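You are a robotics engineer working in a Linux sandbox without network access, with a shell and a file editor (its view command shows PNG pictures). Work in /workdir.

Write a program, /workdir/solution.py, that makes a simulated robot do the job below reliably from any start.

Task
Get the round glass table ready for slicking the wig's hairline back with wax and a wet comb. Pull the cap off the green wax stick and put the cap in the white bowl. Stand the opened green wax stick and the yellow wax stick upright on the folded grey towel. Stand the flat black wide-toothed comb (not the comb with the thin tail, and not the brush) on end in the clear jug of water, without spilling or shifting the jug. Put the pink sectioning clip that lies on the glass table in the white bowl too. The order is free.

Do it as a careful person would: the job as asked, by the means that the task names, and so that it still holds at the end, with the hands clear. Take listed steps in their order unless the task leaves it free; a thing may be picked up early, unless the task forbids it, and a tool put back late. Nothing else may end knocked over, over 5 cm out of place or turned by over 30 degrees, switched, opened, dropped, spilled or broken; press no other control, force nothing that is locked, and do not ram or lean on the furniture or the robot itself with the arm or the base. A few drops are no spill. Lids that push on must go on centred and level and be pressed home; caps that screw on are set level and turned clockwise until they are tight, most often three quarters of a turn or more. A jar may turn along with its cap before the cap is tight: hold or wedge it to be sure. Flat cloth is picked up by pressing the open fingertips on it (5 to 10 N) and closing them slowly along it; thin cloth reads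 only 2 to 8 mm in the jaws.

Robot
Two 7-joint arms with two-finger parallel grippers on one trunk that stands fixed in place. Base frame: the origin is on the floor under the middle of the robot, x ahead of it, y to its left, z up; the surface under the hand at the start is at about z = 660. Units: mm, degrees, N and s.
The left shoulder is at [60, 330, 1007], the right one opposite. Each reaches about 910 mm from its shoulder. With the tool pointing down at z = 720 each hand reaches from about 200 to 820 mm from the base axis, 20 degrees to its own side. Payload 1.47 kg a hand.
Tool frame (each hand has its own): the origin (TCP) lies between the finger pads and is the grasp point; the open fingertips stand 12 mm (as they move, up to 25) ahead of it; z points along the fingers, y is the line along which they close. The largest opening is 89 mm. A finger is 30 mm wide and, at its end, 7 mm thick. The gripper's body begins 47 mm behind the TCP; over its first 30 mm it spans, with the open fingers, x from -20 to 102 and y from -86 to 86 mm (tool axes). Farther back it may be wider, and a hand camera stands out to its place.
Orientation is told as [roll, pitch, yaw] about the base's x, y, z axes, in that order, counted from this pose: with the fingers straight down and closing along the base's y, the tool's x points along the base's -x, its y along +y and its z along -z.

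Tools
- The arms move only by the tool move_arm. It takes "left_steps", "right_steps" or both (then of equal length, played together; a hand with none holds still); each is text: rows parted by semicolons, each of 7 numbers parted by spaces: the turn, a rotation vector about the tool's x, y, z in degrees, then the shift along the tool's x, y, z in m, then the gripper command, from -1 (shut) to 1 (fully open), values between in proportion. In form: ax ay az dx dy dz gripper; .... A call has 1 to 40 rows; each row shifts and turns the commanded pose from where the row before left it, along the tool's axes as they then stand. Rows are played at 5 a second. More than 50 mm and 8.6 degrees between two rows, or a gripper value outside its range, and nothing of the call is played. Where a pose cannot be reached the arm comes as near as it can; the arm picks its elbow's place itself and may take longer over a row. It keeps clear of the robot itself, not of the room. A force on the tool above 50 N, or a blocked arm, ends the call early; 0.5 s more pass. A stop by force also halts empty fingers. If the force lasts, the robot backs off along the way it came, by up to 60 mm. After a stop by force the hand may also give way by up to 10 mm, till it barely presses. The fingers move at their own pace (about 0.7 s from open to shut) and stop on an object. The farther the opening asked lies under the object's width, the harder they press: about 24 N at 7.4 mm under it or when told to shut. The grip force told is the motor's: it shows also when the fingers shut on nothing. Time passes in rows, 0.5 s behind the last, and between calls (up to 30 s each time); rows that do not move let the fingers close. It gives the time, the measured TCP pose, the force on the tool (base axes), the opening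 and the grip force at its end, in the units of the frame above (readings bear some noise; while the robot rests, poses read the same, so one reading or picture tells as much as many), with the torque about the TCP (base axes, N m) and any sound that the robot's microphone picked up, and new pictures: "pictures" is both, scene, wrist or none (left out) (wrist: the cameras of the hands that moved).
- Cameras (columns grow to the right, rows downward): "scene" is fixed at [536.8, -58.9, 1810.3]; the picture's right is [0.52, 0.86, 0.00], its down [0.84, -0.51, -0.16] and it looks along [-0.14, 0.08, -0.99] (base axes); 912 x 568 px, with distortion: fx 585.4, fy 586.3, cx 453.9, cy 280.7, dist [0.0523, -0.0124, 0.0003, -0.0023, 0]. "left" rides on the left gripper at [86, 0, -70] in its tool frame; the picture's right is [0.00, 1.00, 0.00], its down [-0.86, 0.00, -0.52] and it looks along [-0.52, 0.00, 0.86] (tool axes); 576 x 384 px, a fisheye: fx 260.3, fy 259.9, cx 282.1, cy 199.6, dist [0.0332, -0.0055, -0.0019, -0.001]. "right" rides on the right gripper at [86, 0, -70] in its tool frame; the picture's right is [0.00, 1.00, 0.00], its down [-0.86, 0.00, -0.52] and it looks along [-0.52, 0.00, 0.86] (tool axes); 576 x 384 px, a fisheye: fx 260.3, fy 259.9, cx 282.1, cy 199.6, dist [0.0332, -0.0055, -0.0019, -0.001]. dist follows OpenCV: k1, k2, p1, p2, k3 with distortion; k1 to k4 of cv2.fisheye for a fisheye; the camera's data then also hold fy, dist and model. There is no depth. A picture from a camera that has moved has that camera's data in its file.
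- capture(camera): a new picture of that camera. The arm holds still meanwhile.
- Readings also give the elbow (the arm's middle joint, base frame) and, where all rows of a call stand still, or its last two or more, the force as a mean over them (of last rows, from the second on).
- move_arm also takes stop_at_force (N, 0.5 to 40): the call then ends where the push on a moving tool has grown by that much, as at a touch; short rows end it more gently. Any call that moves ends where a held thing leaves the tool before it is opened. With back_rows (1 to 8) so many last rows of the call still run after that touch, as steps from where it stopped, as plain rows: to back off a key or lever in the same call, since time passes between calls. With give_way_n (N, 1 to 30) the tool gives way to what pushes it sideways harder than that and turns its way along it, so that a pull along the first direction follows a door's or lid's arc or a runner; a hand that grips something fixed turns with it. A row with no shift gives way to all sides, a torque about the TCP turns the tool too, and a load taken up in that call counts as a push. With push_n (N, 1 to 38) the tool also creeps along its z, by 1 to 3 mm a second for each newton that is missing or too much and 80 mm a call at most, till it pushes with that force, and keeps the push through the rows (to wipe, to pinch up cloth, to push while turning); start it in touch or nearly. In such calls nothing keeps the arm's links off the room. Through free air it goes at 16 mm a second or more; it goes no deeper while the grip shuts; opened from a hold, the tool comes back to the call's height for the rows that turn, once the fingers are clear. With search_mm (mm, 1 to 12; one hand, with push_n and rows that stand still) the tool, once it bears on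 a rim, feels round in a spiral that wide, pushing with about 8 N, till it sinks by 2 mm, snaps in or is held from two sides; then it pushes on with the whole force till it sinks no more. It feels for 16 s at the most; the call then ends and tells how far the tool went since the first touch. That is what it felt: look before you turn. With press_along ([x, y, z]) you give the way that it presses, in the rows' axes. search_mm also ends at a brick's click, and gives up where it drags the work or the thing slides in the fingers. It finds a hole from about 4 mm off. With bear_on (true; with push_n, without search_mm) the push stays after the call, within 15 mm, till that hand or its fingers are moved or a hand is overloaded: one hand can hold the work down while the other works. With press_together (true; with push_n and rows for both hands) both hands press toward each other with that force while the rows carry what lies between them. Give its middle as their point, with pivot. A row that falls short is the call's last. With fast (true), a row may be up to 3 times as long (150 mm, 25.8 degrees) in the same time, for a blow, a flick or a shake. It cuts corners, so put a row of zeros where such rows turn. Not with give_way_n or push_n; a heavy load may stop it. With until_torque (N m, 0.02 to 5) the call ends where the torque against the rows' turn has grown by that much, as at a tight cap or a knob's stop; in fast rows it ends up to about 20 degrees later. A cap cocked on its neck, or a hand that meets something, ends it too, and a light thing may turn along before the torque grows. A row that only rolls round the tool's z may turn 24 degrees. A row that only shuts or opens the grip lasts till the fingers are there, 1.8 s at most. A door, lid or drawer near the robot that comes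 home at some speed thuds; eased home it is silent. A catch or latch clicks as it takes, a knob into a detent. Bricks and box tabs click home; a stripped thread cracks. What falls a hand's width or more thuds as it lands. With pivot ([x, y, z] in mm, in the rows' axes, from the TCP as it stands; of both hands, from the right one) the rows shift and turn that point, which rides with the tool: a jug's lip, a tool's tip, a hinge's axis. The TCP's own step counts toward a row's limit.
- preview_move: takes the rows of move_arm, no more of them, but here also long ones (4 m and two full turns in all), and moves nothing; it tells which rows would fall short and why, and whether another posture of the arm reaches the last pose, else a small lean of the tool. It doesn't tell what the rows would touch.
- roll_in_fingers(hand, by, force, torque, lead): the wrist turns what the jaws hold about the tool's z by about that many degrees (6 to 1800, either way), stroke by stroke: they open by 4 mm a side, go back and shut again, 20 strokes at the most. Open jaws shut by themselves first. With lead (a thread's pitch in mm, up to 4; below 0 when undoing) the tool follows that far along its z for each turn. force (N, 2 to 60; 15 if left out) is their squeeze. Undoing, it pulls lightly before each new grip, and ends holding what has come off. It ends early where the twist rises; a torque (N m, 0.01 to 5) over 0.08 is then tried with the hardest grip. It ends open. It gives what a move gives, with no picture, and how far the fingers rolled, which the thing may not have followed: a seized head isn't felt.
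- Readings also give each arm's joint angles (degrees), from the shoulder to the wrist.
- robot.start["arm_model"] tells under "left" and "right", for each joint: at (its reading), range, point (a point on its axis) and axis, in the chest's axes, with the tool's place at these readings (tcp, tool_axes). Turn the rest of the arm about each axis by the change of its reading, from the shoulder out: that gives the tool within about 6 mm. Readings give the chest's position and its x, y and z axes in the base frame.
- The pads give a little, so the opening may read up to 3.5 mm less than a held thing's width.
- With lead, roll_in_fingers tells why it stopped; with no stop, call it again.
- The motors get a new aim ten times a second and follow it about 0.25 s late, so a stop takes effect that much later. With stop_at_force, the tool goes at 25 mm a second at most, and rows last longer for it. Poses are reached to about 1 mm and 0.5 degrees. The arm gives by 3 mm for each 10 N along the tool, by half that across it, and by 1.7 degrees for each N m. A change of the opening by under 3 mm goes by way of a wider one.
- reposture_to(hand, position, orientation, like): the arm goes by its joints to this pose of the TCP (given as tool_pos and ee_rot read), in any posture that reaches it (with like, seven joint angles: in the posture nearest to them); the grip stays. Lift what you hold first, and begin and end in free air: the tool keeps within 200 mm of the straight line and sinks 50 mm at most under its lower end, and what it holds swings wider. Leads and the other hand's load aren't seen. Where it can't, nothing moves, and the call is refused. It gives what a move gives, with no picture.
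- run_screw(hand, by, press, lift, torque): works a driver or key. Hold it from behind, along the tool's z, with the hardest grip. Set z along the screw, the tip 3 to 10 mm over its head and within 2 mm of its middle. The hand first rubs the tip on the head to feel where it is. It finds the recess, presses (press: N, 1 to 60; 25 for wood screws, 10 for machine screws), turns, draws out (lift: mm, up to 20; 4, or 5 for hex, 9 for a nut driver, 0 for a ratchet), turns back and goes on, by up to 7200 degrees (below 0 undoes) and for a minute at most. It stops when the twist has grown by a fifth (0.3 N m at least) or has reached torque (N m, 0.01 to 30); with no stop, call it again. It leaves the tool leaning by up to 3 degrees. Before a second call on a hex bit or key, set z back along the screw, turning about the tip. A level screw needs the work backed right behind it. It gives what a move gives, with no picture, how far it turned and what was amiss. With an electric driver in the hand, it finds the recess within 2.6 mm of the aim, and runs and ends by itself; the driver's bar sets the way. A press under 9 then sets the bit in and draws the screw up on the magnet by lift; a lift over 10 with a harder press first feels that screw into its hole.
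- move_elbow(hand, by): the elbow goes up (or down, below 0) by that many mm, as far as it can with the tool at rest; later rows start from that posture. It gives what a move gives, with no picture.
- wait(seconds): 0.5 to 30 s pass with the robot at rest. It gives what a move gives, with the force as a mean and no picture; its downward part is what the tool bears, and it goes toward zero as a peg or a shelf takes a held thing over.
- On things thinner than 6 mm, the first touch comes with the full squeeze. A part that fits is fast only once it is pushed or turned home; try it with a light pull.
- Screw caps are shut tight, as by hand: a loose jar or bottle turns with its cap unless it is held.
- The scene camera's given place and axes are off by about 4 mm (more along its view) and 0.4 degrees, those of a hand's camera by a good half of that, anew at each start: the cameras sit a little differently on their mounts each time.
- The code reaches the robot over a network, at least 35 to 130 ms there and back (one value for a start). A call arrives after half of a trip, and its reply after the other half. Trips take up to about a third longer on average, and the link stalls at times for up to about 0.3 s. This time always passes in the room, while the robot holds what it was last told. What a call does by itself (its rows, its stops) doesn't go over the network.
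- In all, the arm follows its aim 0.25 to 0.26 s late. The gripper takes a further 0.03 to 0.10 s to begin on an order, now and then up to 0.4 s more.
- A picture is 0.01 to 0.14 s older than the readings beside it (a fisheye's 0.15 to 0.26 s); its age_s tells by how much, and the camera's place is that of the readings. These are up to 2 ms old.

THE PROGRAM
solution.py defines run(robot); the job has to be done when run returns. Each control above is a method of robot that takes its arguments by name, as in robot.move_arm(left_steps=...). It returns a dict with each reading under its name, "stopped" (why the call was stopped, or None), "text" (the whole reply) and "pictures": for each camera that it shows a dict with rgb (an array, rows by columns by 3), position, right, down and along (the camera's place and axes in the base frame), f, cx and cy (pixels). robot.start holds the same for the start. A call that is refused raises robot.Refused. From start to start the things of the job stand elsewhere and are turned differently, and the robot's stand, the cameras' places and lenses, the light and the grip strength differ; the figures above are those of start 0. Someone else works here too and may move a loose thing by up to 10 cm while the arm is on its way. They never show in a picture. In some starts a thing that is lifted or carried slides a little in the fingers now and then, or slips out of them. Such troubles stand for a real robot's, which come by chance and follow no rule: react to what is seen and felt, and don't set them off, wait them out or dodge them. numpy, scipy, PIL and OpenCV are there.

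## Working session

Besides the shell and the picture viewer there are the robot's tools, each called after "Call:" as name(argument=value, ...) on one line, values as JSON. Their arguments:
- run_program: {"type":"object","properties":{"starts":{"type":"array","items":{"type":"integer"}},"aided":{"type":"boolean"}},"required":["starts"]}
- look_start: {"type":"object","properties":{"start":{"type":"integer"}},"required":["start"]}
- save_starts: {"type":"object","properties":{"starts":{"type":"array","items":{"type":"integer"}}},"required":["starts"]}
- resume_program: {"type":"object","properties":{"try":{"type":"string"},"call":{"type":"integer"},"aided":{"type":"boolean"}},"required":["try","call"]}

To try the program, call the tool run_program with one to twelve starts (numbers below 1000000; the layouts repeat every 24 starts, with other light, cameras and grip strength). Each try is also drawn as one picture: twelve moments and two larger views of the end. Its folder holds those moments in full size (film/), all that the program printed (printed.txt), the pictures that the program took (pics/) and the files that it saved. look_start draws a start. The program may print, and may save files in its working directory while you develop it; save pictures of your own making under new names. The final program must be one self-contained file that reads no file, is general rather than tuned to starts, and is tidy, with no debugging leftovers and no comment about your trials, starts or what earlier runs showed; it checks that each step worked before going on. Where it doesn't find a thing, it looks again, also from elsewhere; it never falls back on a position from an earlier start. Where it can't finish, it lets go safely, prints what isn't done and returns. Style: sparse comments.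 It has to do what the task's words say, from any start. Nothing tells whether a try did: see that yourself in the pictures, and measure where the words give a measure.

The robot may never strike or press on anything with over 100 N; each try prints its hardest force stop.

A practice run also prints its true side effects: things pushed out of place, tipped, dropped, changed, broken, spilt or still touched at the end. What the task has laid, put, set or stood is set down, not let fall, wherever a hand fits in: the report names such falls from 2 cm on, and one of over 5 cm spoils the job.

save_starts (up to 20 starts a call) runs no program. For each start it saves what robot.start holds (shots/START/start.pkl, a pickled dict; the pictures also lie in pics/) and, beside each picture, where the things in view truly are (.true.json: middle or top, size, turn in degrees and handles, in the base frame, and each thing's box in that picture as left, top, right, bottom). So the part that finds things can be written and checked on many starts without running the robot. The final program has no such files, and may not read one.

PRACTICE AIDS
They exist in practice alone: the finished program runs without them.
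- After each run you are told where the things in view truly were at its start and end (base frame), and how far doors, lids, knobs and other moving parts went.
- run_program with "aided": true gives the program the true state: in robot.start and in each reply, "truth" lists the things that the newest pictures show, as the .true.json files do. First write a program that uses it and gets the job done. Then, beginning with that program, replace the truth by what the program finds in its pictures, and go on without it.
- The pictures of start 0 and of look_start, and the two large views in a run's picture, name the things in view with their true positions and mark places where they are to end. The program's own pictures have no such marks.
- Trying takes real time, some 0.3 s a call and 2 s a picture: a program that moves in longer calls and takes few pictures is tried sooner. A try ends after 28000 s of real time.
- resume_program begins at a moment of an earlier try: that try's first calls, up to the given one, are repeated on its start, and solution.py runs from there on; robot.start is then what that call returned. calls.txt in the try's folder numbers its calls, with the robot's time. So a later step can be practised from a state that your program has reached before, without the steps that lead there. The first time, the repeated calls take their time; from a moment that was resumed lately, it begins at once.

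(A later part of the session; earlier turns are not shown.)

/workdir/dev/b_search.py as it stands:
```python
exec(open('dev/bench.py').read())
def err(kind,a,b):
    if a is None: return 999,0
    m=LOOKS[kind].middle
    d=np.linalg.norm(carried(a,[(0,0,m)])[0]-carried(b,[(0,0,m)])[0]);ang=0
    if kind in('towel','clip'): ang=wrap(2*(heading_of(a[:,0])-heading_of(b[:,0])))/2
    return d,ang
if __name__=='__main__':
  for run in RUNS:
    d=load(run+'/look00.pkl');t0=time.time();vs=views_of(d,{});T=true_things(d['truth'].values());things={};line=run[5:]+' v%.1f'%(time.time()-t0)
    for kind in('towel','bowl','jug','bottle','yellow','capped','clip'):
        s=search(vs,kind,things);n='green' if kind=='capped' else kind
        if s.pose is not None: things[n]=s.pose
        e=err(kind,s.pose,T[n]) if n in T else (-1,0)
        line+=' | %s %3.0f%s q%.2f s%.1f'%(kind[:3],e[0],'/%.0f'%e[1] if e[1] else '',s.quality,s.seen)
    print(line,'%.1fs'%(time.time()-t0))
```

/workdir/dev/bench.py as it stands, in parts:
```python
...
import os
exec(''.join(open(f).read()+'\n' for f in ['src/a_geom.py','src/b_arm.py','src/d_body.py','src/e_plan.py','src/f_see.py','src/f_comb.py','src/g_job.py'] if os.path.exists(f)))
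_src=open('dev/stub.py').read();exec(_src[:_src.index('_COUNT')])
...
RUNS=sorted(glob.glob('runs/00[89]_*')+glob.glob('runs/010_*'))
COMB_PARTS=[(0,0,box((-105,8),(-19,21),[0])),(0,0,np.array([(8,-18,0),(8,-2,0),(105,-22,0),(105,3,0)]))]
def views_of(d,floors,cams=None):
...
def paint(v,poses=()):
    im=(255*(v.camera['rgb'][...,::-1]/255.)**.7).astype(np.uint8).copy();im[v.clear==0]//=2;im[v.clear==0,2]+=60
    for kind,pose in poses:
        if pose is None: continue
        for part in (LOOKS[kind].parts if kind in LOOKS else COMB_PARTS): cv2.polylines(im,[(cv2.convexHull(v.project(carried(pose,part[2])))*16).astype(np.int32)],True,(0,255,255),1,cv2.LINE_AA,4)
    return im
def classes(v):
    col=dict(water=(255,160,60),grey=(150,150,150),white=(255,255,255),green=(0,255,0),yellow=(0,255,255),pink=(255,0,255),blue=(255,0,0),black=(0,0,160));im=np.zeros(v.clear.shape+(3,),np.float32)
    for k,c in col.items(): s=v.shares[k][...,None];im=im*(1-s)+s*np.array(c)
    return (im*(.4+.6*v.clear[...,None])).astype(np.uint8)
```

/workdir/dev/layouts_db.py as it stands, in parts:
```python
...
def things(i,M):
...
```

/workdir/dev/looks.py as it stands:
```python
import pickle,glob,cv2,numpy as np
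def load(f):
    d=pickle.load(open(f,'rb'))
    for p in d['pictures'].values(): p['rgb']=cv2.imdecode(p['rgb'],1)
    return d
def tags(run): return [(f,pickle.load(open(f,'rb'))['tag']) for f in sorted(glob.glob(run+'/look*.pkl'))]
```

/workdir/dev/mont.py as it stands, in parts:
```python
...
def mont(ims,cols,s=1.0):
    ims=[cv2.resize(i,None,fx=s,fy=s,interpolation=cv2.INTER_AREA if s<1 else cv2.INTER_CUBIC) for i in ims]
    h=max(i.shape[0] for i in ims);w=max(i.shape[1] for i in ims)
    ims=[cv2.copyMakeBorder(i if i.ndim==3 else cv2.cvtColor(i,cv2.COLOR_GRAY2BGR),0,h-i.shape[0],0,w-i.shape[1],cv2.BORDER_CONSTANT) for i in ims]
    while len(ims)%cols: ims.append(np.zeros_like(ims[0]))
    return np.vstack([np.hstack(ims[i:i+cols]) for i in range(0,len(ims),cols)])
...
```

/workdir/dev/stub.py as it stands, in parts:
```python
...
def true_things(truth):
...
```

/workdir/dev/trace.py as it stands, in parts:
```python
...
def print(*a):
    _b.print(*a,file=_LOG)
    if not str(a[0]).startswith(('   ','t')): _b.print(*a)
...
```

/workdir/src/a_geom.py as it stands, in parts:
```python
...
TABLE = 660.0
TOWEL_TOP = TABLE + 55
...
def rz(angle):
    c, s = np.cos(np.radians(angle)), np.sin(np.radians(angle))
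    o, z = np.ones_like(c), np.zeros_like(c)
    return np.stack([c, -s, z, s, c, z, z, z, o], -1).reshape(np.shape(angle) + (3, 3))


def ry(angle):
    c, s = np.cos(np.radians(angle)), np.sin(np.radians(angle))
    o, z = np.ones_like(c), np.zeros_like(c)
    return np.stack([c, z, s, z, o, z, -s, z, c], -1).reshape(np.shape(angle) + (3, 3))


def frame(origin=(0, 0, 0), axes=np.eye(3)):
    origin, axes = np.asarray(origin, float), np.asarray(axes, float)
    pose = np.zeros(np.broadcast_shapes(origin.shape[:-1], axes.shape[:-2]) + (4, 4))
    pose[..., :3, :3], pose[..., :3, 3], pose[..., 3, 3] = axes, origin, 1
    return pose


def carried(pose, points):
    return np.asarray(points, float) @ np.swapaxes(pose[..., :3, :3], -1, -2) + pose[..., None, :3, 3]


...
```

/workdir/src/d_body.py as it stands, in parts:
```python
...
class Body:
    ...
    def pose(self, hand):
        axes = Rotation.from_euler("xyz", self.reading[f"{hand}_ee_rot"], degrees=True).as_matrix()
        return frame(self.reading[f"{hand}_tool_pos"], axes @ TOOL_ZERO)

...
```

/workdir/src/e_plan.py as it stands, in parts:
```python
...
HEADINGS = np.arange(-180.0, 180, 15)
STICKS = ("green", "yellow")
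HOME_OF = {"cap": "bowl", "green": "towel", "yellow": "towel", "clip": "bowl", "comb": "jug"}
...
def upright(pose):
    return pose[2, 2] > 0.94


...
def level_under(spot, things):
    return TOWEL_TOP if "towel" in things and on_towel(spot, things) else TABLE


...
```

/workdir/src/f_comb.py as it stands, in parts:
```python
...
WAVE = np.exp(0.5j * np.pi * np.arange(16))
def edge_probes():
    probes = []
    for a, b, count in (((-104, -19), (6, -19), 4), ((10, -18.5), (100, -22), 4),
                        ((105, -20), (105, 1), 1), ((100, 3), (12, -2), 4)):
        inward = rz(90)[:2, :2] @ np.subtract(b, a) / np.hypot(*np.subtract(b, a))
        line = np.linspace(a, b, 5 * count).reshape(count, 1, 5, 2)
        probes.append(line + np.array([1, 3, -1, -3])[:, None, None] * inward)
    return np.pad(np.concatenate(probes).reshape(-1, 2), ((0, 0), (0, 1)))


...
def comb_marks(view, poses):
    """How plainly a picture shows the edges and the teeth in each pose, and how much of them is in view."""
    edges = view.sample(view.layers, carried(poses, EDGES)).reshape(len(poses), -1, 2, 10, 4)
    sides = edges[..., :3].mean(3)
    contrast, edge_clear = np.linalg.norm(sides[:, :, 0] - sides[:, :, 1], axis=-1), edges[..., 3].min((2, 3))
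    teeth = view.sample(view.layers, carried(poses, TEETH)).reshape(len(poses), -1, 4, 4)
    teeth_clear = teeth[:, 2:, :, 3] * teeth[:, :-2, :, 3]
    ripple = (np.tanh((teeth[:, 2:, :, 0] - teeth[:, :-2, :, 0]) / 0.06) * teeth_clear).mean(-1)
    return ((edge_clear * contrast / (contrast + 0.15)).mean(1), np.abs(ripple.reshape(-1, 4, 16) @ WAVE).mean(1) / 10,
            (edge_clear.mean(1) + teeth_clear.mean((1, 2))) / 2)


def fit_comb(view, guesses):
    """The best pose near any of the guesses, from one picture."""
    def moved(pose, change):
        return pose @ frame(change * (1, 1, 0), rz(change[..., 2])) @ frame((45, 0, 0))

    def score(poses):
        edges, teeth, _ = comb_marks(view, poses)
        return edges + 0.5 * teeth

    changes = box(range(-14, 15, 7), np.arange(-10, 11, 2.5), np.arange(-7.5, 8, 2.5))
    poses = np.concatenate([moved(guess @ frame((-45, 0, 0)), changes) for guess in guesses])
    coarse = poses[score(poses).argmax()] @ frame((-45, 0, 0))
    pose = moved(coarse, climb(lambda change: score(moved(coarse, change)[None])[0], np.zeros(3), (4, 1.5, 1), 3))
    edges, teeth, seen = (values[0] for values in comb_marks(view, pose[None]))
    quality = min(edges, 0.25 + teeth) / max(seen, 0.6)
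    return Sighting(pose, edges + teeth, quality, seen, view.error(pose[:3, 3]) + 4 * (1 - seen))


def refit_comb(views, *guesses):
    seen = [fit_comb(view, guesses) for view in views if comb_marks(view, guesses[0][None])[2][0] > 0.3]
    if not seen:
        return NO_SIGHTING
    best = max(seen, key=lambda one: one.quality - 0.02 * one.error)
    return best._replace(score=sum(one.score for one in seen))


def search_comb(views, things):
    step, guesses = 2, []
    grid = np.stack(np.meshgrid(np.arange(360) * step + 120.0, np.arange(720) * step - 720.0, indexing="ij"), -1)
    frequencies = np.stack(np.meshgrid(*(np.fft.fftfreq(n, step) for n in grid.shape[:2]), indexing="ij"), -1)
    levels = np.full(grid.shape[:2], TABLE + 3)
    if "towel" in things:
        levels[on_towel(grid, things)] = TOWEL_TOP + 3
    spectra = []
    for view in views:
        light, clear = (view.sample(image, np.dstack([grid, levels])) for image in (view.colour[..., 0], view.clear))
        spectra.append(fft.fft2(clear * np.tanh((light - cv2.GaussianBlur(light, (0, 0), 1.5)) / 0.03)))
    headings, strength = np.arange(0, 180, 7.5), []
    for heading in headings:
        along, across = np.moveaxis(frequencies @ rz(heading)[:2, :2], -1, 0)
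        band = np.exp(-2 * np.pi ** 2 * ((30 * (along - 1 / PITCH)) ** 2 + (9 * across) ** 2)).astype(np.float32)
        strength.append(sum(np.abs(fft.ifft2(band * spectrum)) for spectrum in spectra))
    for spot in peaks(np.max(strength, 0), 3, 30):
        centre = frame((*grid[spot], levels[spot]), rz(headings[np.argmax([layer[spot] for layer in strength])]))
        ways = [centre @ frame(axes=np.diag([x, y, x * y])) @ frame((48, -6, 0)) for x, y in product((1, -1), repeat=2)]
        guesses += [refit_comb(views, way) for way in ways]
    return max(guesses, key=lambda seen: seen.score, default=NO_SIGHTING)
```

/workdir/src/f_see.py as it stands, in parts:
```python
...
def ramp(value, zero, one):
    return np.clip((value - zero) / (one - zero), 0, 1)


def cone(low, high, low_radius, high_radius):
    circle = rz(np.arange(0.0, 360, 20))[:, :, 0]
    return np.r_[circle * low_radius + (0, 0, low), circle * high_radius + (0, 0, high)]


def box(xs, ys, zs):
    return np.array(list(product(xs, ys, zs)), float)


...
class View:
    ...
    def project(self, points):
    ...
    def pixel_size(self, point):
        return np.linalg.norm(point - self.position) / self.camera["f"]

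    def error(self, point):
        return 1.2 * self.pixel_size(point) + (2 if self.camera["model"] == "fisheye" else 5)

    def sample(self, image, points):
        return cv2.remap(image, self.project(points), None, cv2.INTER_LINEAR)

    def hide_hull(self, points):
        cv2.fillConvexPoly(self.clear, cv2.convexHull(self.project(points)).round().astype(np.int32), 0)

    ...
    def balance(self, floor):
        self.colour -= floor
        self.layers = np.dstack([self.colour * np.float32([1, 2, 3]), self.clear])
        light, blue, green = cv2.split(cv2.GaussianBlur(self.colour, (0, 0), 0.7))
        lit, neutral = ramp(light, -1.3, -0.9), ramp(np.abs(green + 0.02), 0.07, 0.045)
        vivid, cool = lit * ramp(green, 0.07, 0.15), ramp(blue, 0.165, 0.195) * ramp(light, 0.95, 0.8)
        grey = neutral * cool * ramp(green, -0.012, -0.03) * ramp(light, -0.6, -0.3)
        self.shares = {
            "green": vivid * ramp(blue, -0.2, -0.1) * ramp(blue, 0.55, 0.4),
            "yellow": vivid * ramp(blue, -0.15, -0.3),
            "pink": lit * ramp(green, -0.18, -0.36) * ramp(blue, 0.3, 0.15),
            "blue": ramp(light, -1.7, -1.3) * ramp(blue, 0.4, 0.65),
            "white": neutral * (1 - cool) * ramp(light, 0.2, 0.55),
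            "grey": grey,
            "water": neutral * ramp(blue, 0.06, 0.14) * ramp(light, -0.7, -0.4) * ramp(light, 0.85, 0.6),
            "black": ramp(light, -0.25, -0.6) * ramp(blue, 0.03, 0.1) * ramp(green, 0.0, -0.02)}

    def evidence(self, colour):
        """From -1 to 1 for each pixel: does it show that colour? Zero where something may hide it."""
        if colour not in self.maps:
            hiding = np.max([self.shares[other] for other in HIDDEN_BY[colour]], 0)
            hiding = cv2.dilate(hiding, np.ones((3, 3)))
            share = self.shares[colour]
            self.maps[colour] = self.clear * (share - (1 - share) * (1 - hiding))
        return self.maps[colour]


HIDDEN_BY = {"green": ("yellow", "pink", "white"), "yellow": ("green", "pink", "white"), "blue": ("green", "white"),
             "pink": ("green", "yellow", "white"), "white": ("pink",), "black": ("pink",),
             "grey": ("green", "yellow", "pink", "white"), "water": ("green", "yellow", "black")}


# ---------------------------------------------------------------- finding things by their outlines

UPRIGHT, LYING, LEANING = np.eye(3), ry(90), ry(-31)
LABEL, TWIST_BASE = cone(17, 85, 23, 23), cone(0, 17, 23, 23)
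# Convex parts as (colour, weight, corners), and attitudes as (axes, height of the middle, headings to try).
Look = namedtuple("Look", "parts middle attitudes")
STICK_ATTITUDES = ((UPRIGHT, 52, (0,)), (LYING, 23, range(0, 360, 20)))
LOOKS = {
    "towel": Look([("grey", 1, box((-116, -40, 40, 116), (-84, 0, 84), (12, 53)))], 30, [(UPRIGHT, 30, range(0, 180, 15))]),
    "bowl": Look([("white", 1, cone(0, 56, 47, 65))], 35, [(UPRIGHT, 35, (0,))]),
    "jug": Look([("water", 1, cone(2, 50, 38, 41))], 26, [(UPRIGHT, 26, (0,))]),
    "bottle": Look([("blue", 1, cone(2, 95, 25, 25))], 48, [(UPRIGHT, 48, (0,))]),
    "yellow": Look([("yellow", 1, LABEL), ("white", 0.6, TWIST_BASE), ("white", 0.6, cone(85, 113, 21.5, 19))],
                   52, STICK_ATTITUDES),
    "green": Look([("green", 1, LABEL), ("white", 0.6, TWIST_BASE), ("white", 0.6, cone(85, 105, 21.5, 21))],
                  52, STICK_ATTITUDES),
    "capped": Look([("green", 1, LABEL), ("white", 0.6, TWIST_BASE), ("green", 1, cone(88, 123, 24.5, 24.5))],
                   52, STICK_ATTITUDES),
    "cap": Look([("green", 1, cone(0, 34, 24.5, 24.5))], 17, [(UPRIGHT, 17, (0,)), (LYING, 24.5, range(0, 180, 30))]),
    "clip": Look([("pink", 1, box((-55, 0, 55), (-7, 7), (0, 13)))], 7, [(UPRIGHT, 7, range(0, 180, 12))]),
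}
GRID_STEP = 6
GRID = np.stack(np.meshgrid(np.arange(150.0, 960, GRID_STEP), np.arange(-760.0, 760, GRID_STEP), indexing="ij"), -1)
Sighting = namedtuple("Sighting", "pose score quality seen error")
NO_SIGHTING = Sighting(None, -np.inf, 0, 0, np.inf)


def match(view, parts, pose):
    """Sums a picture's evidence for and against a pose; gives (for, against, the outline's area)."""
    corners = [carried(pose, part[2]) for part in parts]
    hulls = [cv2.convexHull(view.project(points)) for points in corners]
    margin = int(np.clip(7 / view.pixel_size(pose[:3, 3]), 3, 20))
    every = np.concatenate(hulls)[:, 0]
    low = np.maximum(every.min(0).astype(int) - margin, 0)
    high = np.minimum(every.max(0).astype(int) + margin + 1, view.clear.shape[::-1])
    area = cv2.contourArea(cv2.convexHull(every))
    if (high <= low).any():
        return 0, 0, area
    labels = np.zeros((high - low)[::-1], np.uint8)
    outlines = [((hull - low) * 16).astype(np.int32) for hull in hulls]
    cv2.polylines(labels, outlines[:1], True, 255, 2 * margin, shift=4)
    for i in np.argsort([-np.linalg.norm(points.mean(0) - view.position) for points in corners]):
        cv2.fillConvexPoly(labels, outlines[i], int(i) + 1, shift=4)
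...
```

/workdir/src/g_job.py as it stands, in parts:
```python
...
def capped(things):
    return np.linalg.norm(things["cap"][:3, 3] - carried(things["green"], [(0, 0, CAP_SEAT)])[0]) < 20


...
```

View /workdir/out/m.png

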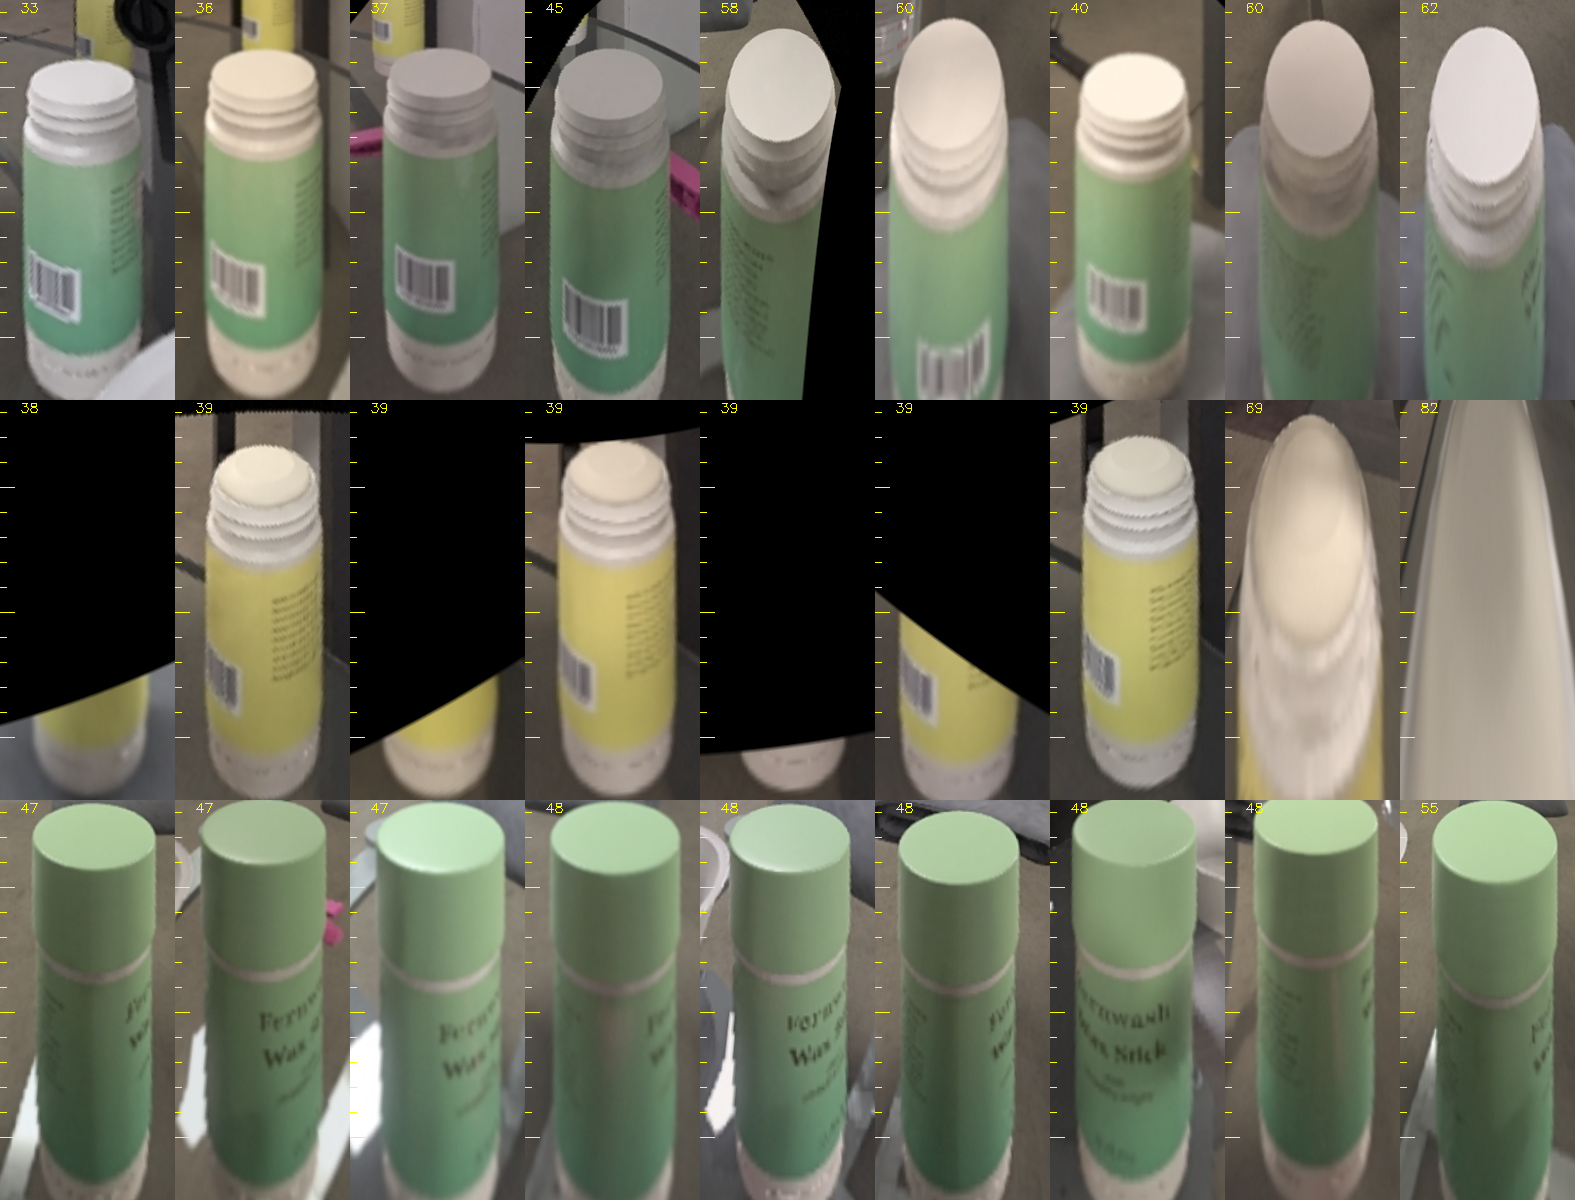

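```bash
cd /workdir && python - <<'P'
s=open('src/f_see.py').read()
a=s.index('UPRIGHT, LYING');
s=s[:a]+'''UPRIGHT, LYING, LEANING = np.eye(3), ry(90), ry(-31)
LABEL, TWIST_BASE = cone(15, 86, 23, 23), cone(0, 15, 23, 23)
# Convex parts as (colour, weight, corners), and attitudes as (axes, height of the middle, headings to try).
Look = namedtuple("Look", "parts middle attitudes")
STICK_ATTITUDES = ((UPRIGHT, 52, (0,)), (LYING, 23, range(0, 360, 20)))
LOOKS = {
    "towel": Look([("grey", 1, np.r_[box((-112, -40, 40, 112), (-80, 0, 80), [53]), box((-116, 0, 116), (-84, 84), [20])])],
                  30, [(UPRIGHT, 30, range(0, 180, 15))]),
    "bowl": Look([("white", 1, cone(8, 56, 44, 65))], 35, [(UPRIGHT, 35, (0,))]),
    "jug": Look([("water", 1, cone(2, 50, 38, 41))], 26, [(UPRIGHT, 26, (0,))]),
    "bottle": Look([("blue", 1, cone(2, 95, 25, 25))], 48, [(UPRIGHT, 48, (0,))]),
    "yellow": Look([("yellow", 1, LABEL), ("white", 0.6, TWIST_BASE), ("white", 0.6, cone(86, 110, 22.5, 19))],
                   52, STICK_ATTITUDES),
    "green": Look([("green", 1, LABEL), ("white", 0.6, TWIST_BASE), ("white", 0.6, cone(86, 105, 22.5, 21))],
                  52, STICK_ATTITUDES),
    "capped": Look([("green", 1, LABEL), ("white", 0.6, TWIST_BASE), ("green", 1, cone(88, 123, 24.5, 24.5))],
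                   52, STICK_ATTITUDES),
    "cap": Look([("green", 1, cone(0, 34, 24.5, 24.5))], 17, [(UPRIGHT, 17, (0,)), (LYING, 24.5, range(0, 180, 30))]),
    "clip": Look([("pink", 1, box((-55, 0, 55), (-7, 7), (0, 13)))], 7, [(UPRIGHT, 7, range(0, 180, 12))]),
    "standing comb": Look([("black", 1, cone(105, 208, 6, 9))], 0, []),
}
GRID_STEP = 6
GRID = np.stack(np.meshgrid(np.arange(120.0, 960, GRID_STEP), np.arange(-760.0, 760, GRID_STEP), indexing="ij"), -1)
Sighting = namedtuple("Sighting", "pose score quality seen error")
NO_SIGHTING = Sighting(None, -np.inf, 0, 0, np.inf)


def match(view, parts, pose):
    """Sums a picture's evidence as (for, against, colour spilling over the outline, area, area round the outline)."""
    corners = [carried(pose, part[2]) for part in parts]
    hulls = [cv2.convexHull(view.project(points)) for points in corners]
    margin = int(np.clip(7 / view.pixel_size(pose[:3, 3]), 3, 16))
    every = np.concatenate(hulls)[:, 0]
    low, high = every.min(0).astype(int) - margin - 1, every.max(0).astype(int) + margin + 2
    first, last = np.maximum(low, 0), np.minimum(high, view.clear.shape[::-1])
    if (last <= first).any() or (high - low).max() > 600:
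        return 0, 0, 0, 1, 1
    labels = np.zeros((high - low)[::-1], np.uint8)
    far_first = np.argsort([-np.linalg.norm(points.mean(0) - view.position) for points in corners]).tolist()
    outlines = [((hull - low) * 16).astype(np.int32) for hull in hulls]
    for i in far_first:
        cv2.polylines(labels, outlines[i:i + 1], True, 2 * i + 2, 2 * margin, shift=4)
    for i in far_first:
        cv2.fillConvexPoly(labels, outlines[i], 2 * i + 1, shift=4)
    shown, sums = labels[first[1] - low[1]:last[1] - low[1], first[0] - low[0]:last[0] - low[0]], 0
    for i, (colour, weight, _) in enumerate(parts):
        values = view.evidence(colour)[first[1]:last[1], first[0]:last[0]]
        inside, outside = values[shown == 2 * i + 1], values[shown == 2 * i + 2]
        sums += weight * np.array([np.maximum(inside, 0).sum(), np.maximum(-inside, 0).sum(), np.maximum(outside, 0).sum(),
                                   np.count_nonzero(labels == 2 * i + 1) + 1, np.count_nonzero(labels == 2 * i + 2) + 1])
    return sums


def climb(score, start, steps, rounds=4):
    """Pattern search for the best score."""
    best, top = np.array(start, float), score(start)
    moves = np.r_[np.diag(steps), -np.diag(steps)]
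    for move_set in (moves[moves.any(1)] / 2 ** k for k in range(rounds)):
        for _ in range(12):
            before = top
            for move in move_set:
                if (value := score(best + move)) > top:
                    best, top = best + move, value
            if top == before:
                break
    return best


def nudged(pose, pivot, x, y, angle):
    return frame(pivot + (x, y, 0), rz(angle)) @ frame(-pivot) @ pose


def sighting(views, parts, pose):
    """Lets each picture vote on a pose, by as much of the thing as it can show."""
    pro, contra, spill, area, rim = np.array([match(view, parts, pose) for view in views]).T
    shown, support = (pro + contra) / area, pro / area * (1 - spill / rim)
    errors = [view.error(pose[:3, 3]) + 4 * (1 - share) for view, share, vote in zip(views, shown, support) if vote > 0.25]
    return Sighting(pose, (2 * support - shown).sum(), support.sum() / (shown.sum() + 0.05), shown.max(),
                    min(errors, default=np.inf))


def refit(views, kind, pose):
    look = LOOKS[kind]
    pivot, round_thing = carried(pose, [(0, 0, look.middle)])[0], kind not in ("towel", "clip") and upright(pose)
    views = [view for view in views if sum(match(view, look.parts, pose)[:2])]
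    if not views:
        return NO_SIGHTING

    def score(change):
        pro, contra, spill, area, _ = np.array([match(view, look.parts, nudged(pose, pivot, *change)) for view in views]).T
        return ((pro - contra - spill) / np.sqrt(area)).sum()

    return sighting(views, look.parts, nudged(pose, pivot, *climb(score, (0, 0, 0), (8, 8, 0 if round_thing else 8))))


def best_of(sightings):
    return max(sightings, key=lambda seen: seen.score, default=NO_SIGHTING)


def peaks(strength, count, distance):
    strength, found = strength.copy(), []
    for _ in range(count):
        row, column = np.unravel_index(strength.argmax(), strength.shape)
        if strength[row, column] > 0:
            found.append((row, column))
            cv2.circle(strength, (int(column), int(row)), distance, 0, -1)
    return found


def search(views, kind, things):
    """Tries a thing in each attitude where its colour gathers; gives the best sighting."""
    look, guesses = LOOKS[kind], []
    size = max(np.ptp(look.parts[0][2][:, 1]), 30) / GRID_STEP
    loose = kind not in ("towel", "bowl", "jug", "bottle")
    for level, (axes, height, headings) in product((TABLE, TOWEL_TOP)[:1 + loose], look.attitudes):
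        plane = np.dstack([GRID, np.full(GRID.shape[:2], level + height)])
        colour = sum(np.maximum(view.sample(view.evidence(look.parts[0][0]), plane), 0) for view in views)
        strength = ndimage.gaussian_filter(colour, size / 3.5) - 0.8 * ndimage.gaussian_filter(colour, size)
        for spot in peaks(strength * (np.linalg.norm(GRID, axis=-1) < 960) - 0.02, 4, int(size)):
            centre = plane[spot]
            in_bowl = "bowl" in things and np.linalg.norm(centre[:2] - things["bowl"][:2, 3]) < 52
            if loose and level_under(centre[:2], things) != level or in_bowl and kind not in ("bowl", "cap", "clip"):
                continue
            rest, lift, turns = (LEANING, 30, range(0, 360, 15)) if in_bowl and kind == "clip" else (axes, 0, headings)
            centre = centre + (0, 0, lift + 4 * (in_bowl and kind == "cap"))
            poses = [frame(centre, rz(heading) @ rest) @ frame((0, 0, -look.middle)) for heading in turns]
            guesses.append(best_of(sighting(views, look.parts, pose) for pose in poses))
    guesses.sort(key=lambda seen: -seen.score)
    return best_of(refit(views, kind, guess.pose) for guess in guesses[:4])
'''
s=s.replace('''        return self.maps[colour]
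''','''        return self.maps[colour]

    def explain(self, colour, points):
        """Takes a known thing's outline out of the evidence for a colour that it shares with others."""
        hull = cv2.convexHull(self.project(points)).round().astype(np.int32)
        cv2.fillConvexPoly(self.evidence(colour), hull, 0)
        cv2.polylines(self.evidence(colour), [hull], True, 0, int(min(16 / self.pixel_size(points[0]), 30)) + 1)
''')
open('src/f_see.py','w').write(s)
s=open('src/f_comb.py').read()
a=s.index('    return ((edge_clear');b=s.index('def fit_comb')
s=s[:a]+'''    edge_share, teeth_share = edge_clear.mean(1), teeth_clear.mean((1, 2))
    return ((edge_clear * contrast / (contrast + 0.15)).mean(1) / np.maximum(edge_share, 0.6),
            np.abs(ripple.reshape(-1, 4, 16) @ WAVE).mean(1) / 10 / np.maximum(teeth_share, 0.3),
            (edge_share + teeth_share) / 2)


'''+s[b:]
s=s.replace('((105, -20), (105, 1), 1)','((105, -20), (105, 1), 2)')
s=s.replace("    quality = min(edges, 0.25 + teeth) / max(seen, 0.6)\n    return Sighting(pose, edges + teeth, quality, seen,","    return Sighting(pose, edges + teeth, min(edges, 0.25 + teeth), seen,")
s=s.replace("return max(guesses, key=lambda seen: seen.score, default=NO_SIGHTING)","return best_of(guesses)")
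s+='''

def standing_comb(views, jug):
    leanings = [frame(jug[:3, 3], rz(heading)) @ frame((-22, 0, 4), ry(lean))
                for heading, lean in product(range(0, 360, 10), (22, 30))]
    guess = best_of(sighting(views, LOOKS["standing comb"].parts, pose) for pose in leanings)
    return refit(views, "standing comb", guess.pose)
'''
open('src/f_comb.py','w').write(s)
s=open('dev/b_search.py').read()
s=s.replace("        if s.pose is not None: things[n]=s.pose\n","        if s.pose is not None: things[n]=s.pose\n        if kind=='towel':\n            for v in vs: v.explain('water',carried(s.pose,LOOKS[kind].parts[0][2]))\n")
s=s.replace("s%.1f'%(kind[:3],e[0],'/%.0f'%e[1] if e[1] else '',s.quality,s.seen)","v%.1f'%(kind[:3],e[0],'/%.0f'%e[1] if e[1] else '',s.quality,s.score)")
open('dev/b_search.py','w').write(s)
P
cat > /tmp/p.py <<'P'
exec(open('dev/bench.py').read())
for run in RUNS:
    fl={};line=run[5:];J=None
    for f,t in tags(run):
        if t=='survey':
            d=load(f);vs=views_of(d,fl);T=true_things(d['truth'].values());J=T.get('jug',J)
            if f.endswith('00.pkl') or f==tags(run)[-1][0]:
                s=standing_comb(vs,J);line+=' | %s q%.2f v%.2f'%('IN ' if 'comb' in T and abs(T['comb'][2,0])>.7 else 'out',s.quality,s.score)
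    print(line)
P
python -u dev/b_search.py > out/a.txt & python -u /tmp/p.py; wait; cat out/a.txt
```

```text
008_start0 | out q0.08 v-2.49 | IN  q0.36 v-0.67
009_start1 | out q0.06 v-1.66 | out q0.06 v-1.73
009_start2 | out q0.07 v-2.42 | IN  q0.57 v0.35
009_start3 | out q0.00 v-2.66 | IN  q0.43 v-0.28
009_start4 | out q0.11 v-2.20 | IN  q0.40 v-0.46
009_start5 | out q0.21 v-1.03 | IN  q0.18 v-0.95
009_start6 | out q0.00 v-1.99 | out q0.00 v-1.99
009_start7 | out q0.04 v-2.50 | IN  q0.38 v-0.54
009_start8 | out q0.07 v-1.66 | IN  q0.37 v-0.46
010_start11 | out q0.06 v-2.51 | IN  q0.20 v-1.20
010_start15 | out q0.05 v-2.57 | IN  q0.45 v-0.20
010_start17 | out q0.12 v-2.13 | IN  q0.18 v-1.61
010_start19 | out q0.29 v-0.76 | IN  q0.39 v-0.29
010_start23 | out q0.06 v-2.47 | IN  q0.21 v-1.64
010_start3 | out q0.00 v-2.69 | IN  q0.28 v-1.00
010_start5 | out q0.19 v-1.10 | IN  q0.22 v-0.93
010_start9 | out q0.28 v-0.88 | IN  q0.40 v-0.42
008_start0 v0.3 | tow   2/-1 q0.76 v1.5 | bow   4 q0.75 v1.3 | jug   3 q0.65 v0.9 | bot  -1 q0.58 v0.3 | yel   4 q0.62 v0.7 | cap   5 q0.77 v1.5 | cli   5/3 q0.56 v0.3 6.0s
009_start1 v0.3 | tow   7/0 q0.72 v1.4 | bow   6 q0.65 v0.7 | jug   8 q0.56 v0.4 | bot  -1 q0.55 v0.2 | yel   7 q0.71 v1.0 | cap   2 q0.77 v1.2 | cli   2/-1 q0.85 v0.8 4.8s
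009_start2 v0.2 | tow   9/1 q0.75 v1.1 | bow   3 q0.69 v1.1 | jug   2 q0.67 v1.0 | bot   6 q0.59 v0.3 | yel   3 q0.67 v0.9 | cap   1 q0.79 v1.5 | cli   9/3 q0.62 v0.7 6.1s
009_start3 v0.2 | tow   2/1 q0.78 v1.2 | bow   3 q0.77 v1.5 | jug   5 q0.75 v1.4 | bot   3 q0.54 v0.1 | yel   5 q0.75 v1.3 | cap   4 q0.86 v2.1 | cli   4/1 q0.81 v1.8 7.1s
009_start4 v0.2 | tow   3 q0.80 v1.7 | bow   5 q0.75 v1.4 | jug   3 q0.66 v0.9 | bot  -1 q0.55 v0.2 | yel   6 q0.67 v0.9 | cap   5 q0.78 v1.6 | cli   5/3 q0.73 v1.2 5.9s
009_start5 v0.2 | tow   8/2 q0.67 v0.6 | bow   4 q0.69 v1.2 | jug   2 q0.64 v0.8 | bot   9 q0.64 v0.5 | yel   5 q0.69 v1.0 | cap   0 q0.78 v1.7 | cli   1/1 q0.81 v1.8 6.1s
009_start6 v0.2 | tow   1/1 q0.68 v0.9 | bow   2 q0.66 v0.9 | jug   7 q0.66 v1.0 | bot  22 q0.59 v0.2 | yel   5 q0.69 v1.0 | cap   5 q0.79 v1.7 | cli   6/-1 q0.74 v1.3 4.4s
009_start7 v0.2 | tow   6 q0.73 v1.0 | bow   2 q0.66 v1.0 | jug   6 q0.67 v1.0 | bot   7 q0.54 v0.2 | yel   3 q0.72 v1.1 | cap   4 q0.73 v1.4 | cli   4 q0.79 v1.4 4.9s
009_start8 v0.2 | tow   7/-1 q0.79 v1.8 | bow   5 q0.73 v0.9 | jug   3 q0.70 v1.0 | bot  -1 q0.57 v0.3 | yel   2 q0.76 v1.3 | cap   3 q0.89 v1.9 | cli   3/1 q0.71 v1.2 4.5s
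010_start11 v0.2 | tow   4 q0.82 v1.5 | bow   3 q0.74 v1.4 | jug   8 q0.76 v1.5 | bot   6 q0.55 v0.2 | yel   5 q0.79 v1.5 | cap   4 q0.83 v1.9 | cli   5/1 q0.75 v1.2 5.3s
010_start15 v0.2 | tow   4/2 q0.77 v1.6 | bow   7 q0.72 v1.1 | jug   5 q0.66 v1.0 | bot  -1 q0.55 v0.2 | yel   5 q0.63 v0.7 | cap   8 q0.78 v1.3 | cli  10 q0.71 v1.0 5.7s
010_start17 v0.2 | tow   2/-1 q0.78 v1.7 | bow   5 q0.72 v1.2 | jug  11 q0.74 v1.4 | bot  -1 q0.51 v0.1 | yel   4 q0.71 v1.1 | cap   7 q0.83 v1.9 | cli   0/1 q0.78 v1.4 7.1s
010_start19 v0.2 | tow  13/-3 q0.74 v1.0 | bow   1 q0.80 v1.8 | jug   4 q0.73 v1.1 | bot   6 q0.68 v0.5 | yel   4 q0.69 v1.0 | cap   3 q0.87 v2.1 | cli  20 q0.73 v1.3 4.2s
010_start23 v0.1 | tow  10/-4 q0.73 v0.8 | bow   8 q0.70 v1.2 | jug   7 q0.69 v1.1 | bot  17 q0.55 v0.2 | yel   4 q0.55 v0.3 | cap   4 q0.78 v1.6 | cli   3/4 q0.65 v0.7 4.0s
010_start3 v0.1 | tow   1/2 q0.79 v1.2 | bow   3 q0.76 v1.4 | jug   5 q0.73 v1.3 | bot   2 q0.56 v0.2 | yel   5 q0.75 v1.3 | cap   3 q0.87 v2.2 | cli   2 q0.81 v1.8 4.7s
010_start5 v0.1 | tow   9 q0.67 v0.6 | bow   2 q0.70 v1.2 | jug   2 q0.64 v0.8 | bot   9 q0.63 v0.4 | yel   4 q0.69 v1.0 | cap   0 q0.79 v1.7 | cli   1/1 q0.83 v1.9 3.8s
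010_start9 v0.1 | tow   4/1 q0.76 v1.2 | bow   1 q0.70 v1.2 | jug   3 q0.76 v1.3 | bot   4 q0.54 v0.2 | yel   3 q0.69 v1.0 | cap   1 q0.78 v1.6 | cli   5/1 q0.68 v0.9 5.3s
```

```bash
cd /workdir && python - <<'P'
s=open('src/f_comb.py').read()
s=s[:s.index('def standing_comb')]+'''def new_in_jug(views, earlier, jug):
    """How much of something slender, leaning in the jug, has appeared since the earlier pictures."""
    leanings = np.array([frame(jug[:3, 3], rz(heading)) @ frame((-foot, 0, 4), ry(lean))
                         for heading, foot, lean in product(range(0, 360, 8), (10, 28), (15, 22, 29, 36))])
    points = carried(leanings, box((-3, 3), (-5, 5), range(20, 200, 10)))
    changed = shown = 0
    for now, then in zip(views, earlier):
        now, then = now.sample(now.layers, points), then.sample(then.layers, points)
        clear = now[..., 3] * then[..., 3]
        changed = changed + (clear * ramp(np.linalg.norm(now - then, axis=-1), 0.1, 0.25)).mean(1)
        shown = shown + clear.mean(1)
    return (changed / (shown + 0.2)).max()
'''
open('src/f_comb.py','w').write(s)
s=open('src/f_see.py').read()
s=s.replace('''    "standing comb": Look([("black", 1, cone(105, 208, 6, 9))], 0, []),\n''','')
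s=s.replace(''' * ramp(light, 0.85, 0.6),
            "black": ramp(light, -0.25, -0.6) * ramp(blue, 0.03, 0.1) * ramp(green, 0.0, -0.02)}''',''' * ramp(light, 0.85, 0.6)}''')
s=s.replace(' "black": ("pink",),','').replace('("green", "yellow", "black")','("green", "yellow")')
open('src/f_see.py','w').write(s)
s=open('dev/bench.py').read();s=s.replace(",black=(0,0,160)","");open('dev/bench.py','w').write(s)
P
cat > /tmp/p.py <<'P'
exec(open('dev/bench.py').read())
for run in RUNS:
    fl={};line=run[5:];J=None;old=None
    for f,t in tags(run)[:45]:
        if t=='survey':
            d=load(f);vs=views_of(d,fl);T=true_things(d['truth'].values());J=T.get('jug',J);IN='comb' in T and abs(T['comb'][2,0])>.7
            if old: line+=' %s%.2f'%('IN' if IN else '',new_in_jug(vs,old,J))
            if not IN: old=vs
    print(line)
P
cat > dev/b_close.py <<'P'
exec(open('dev/b_search.py').read().split("if __name__")[0])
rng=np.random.default_rng(0);R=collections.defaultdict(list)
for run in RUNS:
    fl={};K={};i=0;last=None
    for f,t in tags(run)[:40]:
        d=load(f);K.update(true_things(d['truth'].values()))
        if t=='survey' and not fl: views_of(d,fl)
        if t in('survey','tour'): continue
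        h,n,c=t.split();i=i+1 if t==last else 0;last=t
        if n=='comb' or n not in K: continue
        vs=views_of(d,fl);kind='capped' if n=='green' and capped(K) else n
        for v in vs:
            v.explain('water',carried(K['towel'],LOOKS['towel'].parts[0][2]))
            if c!='-' and c in K and c!='comb':
                for p in LOOKS[c].parts: v.hide_hull(carried(K[c],p[2]))
                v.maps={}
        s=refit(vs,kind,nudged(K[n],K[n][:3,3],*rng.normal(0,5,2),rng.normal(0,3)));e=err(kind,s.pose,K[n])
        R[kind,i%3].append((e[0],abs(e[1]),s.quality,s.seen,s.error,f[5:-4]))
for k,v in sorted(R.items()):
    a=np.array([x[:5] for x in v]);print(k,len(v),'err med %.1f p90 %.1f max %.1f ang max %.1f | q min %.2f med %.2f seen min %.2f med %.2f errest %.1f'%(np.median(a[:,0]),np.percentile(a[:,0],90),a[:,0].max(),a[:,1].max(),a[:,2].min(),np.median(a[:,2]),a[:,3].min(),np.median(a[:,3]),np.median(a[:,4])),v[a[:,0].argmax()][5],v[a[:,2].argmin()][5])
P
python -u dev/b_close.py > out/a.txt 2>&1 & python -u /tmp/p.py; wait; cat out/a.txt
```

```text
008_start0 0.32 0.08 0.17 0.03 IN0.64
009_start1 0.21 0.03 0.11 0.03 0.16 0.15 0.05 0.03 0.04 0.02 0.04
009_start2 0.26 0.02 0.09 0.04 0.08 IN0.75
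009_start3 0.20 0.11 0.14 0.13 0.03 0.03 IN0.80
009_start4 0.03 0.04 0.04 0.03 IN0.76
009_start5 0.06 0.04 0.03 0.02 0.03 0.03 IN0.68
009_start6 0.05 0.10 0.04 0.02 0.02 0.05
009_start7 0.02 0.02 0.18 0.02 0.02 0.06 IN0.74
009_start8 0.05 0.08 0.05 0.04 0.05 IN0.81
010_start11 0.40 0.02 0.04 0.03 0.07 IN0.89
010_start15 0.29 0.03 0.02 0.01 IN0.74
010_start17 0.25 0.08 0.03 IN0.67 IN0.68 IN0.71
010_start19 0.04 0.03 0.09 0.05 0.04 IN0.79
010_start23 0.03 0.01 0.01 0.02 0.02 0.01 0.02 IN0.86
010_start3 0.19 0.12 0.17 0.09 IN0.77
010_start5 0.05 0.05 0.05 0.03 IN0.84
010_start9 0.26 0.10 0.04 0.03 IN0.84
('bowl', 0) 34 err med 2.9 p90 5.2 max 9.1 ang max 0.0 | q min 0.29 med 0.59 seen min 0.56 med 0.87 errest 4.9 010_start23/look23 008_start0/look19
('cap', 0) 1 err med 1.4 p90 1.4 max 1.4 ang max 0.0 | q min 0.87 med 0.87 seen min 0.43 med 0.43 errest 6.3 009_start5/look08 009_start5/look08
('cap', 1) 1 err med 1.2 p90 1.2 max 1.2 ang max 0.0 | q min 0.92 med 0.92 seen min 0.94 med 0.94 errest 3.9 009_start5/look10 009_start5/look10
('cap', 2) 1 err med 0.6 p90 0.6 max 0.6 ang max 0.0 | q min 0.88 med 0.88 seen min 0.89 med 0.89 errest 3.4 009_start5/look11 009_start5/look11
('capped', 0) 17 err med 3.3 p90 5.2 max 7.8 ang max 0.0 | q min 0.84 med 0.88 seen min 0.88 med 0.95 errest 4.0 010_start23/look05 010_start23/look05
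('capped', 1) 17 err med 3.9 p90 5.6 max 7.2 ang max 0.0 | q min 0.69 med 0.86 seen min 0.92 med 0.96 errest 3.2 010_start23/look06 010_start23/look06
('capped', 2) 8 err med 3.0 p90 4.3 max 5.3 ang max 0.0 | q min 0.57 med 0.85 seen min 0.89 med 0.97 errest 3.0 010_start23/look07 010_start23/look07
('clip', 0) 17 err med 3.9 p90 13.6 max 21.5 ang max 1.2 | q min 0.73 med 0.86 seen min 0.92 med 0.97 errest 3.8 009_start7/look17 009_start6/look17
('clip', 1) 17 err med 5.7 p90 11.5 max 13.6 ang max 1.4 | q min 0.74 med 0.85 seen min 0.85 med 0.97 errest 3.1 009_start6/look18 009_start6/look18
('clip', 2) 8 err med 3.0 p90 4.4 max 5.0 ang max 0.6 | q min 0.82 med 0.84 seen min 0.75 med 0.96 errest 3.0 010_start17/look17 010_start19/look22
('green', 0) 17 err med 1.5 p90 3.6 max 4.0 ang max 0.0 | q min 0.86 med 0.92 seen min 0.91 med 0.93 errest 4.0 009_start1/look09 009_start4/look09
('green', 1) 17 err med 1.5 p90 2.9 max 3.2 ang max 0.0 | q min 0.87 med 0.92 seen min 0.91 med 0.98 errest 3.2 009_start2/look10 010_start11/look11
('green', 2) 8 err med 1.6 p90 2.2 max 2.5 ang max 0.0 | q min 0.86 med 0.91 seen min 0.94 med 0.97 errest 3.1 010_start19/look12 010_start19/look12
('jug', 0) 16 err med 5.2 p90 9.6 max 25.3 ang max 0.0 | q min 0.59 med 0.69 seen min 0.82 med 0.93 errest 5.9 009_start1/look23 010_start15/look28
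('towel', 0) 34 err med 6.1 p90 14.6 max 24.3 ang max 6.0 | q min 0.45 med 0.67 seen min 0.40 med 0.73 errest 5.6 010_start23/look13 009_start5/look20
('yellow', 0) 18 err med 1.8 p90 4.3 max 5.3 ang max 0.0 | q min 0.71 med 0.90 seen min 0.71 med 0.89 errest 4.1 009_start7/look13 008_start0/look13
('yellow', 1) 18 err med 2.5 p90 4.7 max 5.5 ang max 0.0 | q min 0.51 med 0.82 seen min 0.47 med 0.80 errest 4.0 009_start7/look14 009_start8/look14
('yellow', 2) 9 err med 4.4 p90 6.4 max 9.4 ang max 0.0 | q min 0.44 med 0.74 seen min 0.53 med 0.80 errest 3.8 010_start11/look17 010_start11/look17
```

```bash
cd /workdir && cat > dev/show.py <<'P'
exec(open('dev/bench.py').read())
ims=[]
for a in sys.argv[1:]:
    run,l,kind=a.split('/');run='runs/'+run;fl={};K={}
    for f,t in tags(run):
        d=load(f);K.update(true_things(d['truth'].values()))
        if not fl: views_of(d,fl)
        if l in f: break
    vs=views_of(d,fl);n='green' if kind=='capped' else kind;c=t.split()[-1]
    for v in vs:
        v.explain('water',carried(K['towel'],LOOKS['towel'].parts[0][2]))
        if c in K and c!='comb':
            for p in LOOKS[c].parts: v.hide_hull(carried(K[c],p[2]))
            v.maps={}
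    s=refit(vs,kind,K[n]) if kind!='comb' else refit_comb(vs,K[n]);v=min(vs,key=lambda v:v.error(K[n][:3,3]));im=paint(v,[(kind,s.pose)]);cl=classes(v)
    for p in LOOKS[kind].parts if kind!='comb' else COMB_PARTS: cv2.polylines(cl,[(cv2.convexHull(v.project(carried(K[n],p[2])))*16).astype(np.int32)],True,(0,0,255),1,cv2.LINE_AA,4)
    cv2.putText(im,'%s %s q%.2f'%(a,(np.linalg.inv(K[n])@s.pose)[:2,3].round(),s.quality),(4,16),0,.5,(0,255,255),1,cv2.LINE_AA);ims+=[im[:384,:576],cl[:384,:576]]
cv2.imwrite('out/m.png',mont(ims,4,.8))
P
python dev/show.py 009_start7/look17/clip 009_start6/look18/clip 010_start23/look13/towel 009_start5/look20/towel 010_start23/look23/bowl 008_start0/look19/bowl 010_start11/look17/yellow 010_start23/look07/capped
```

```text
(no output)
```

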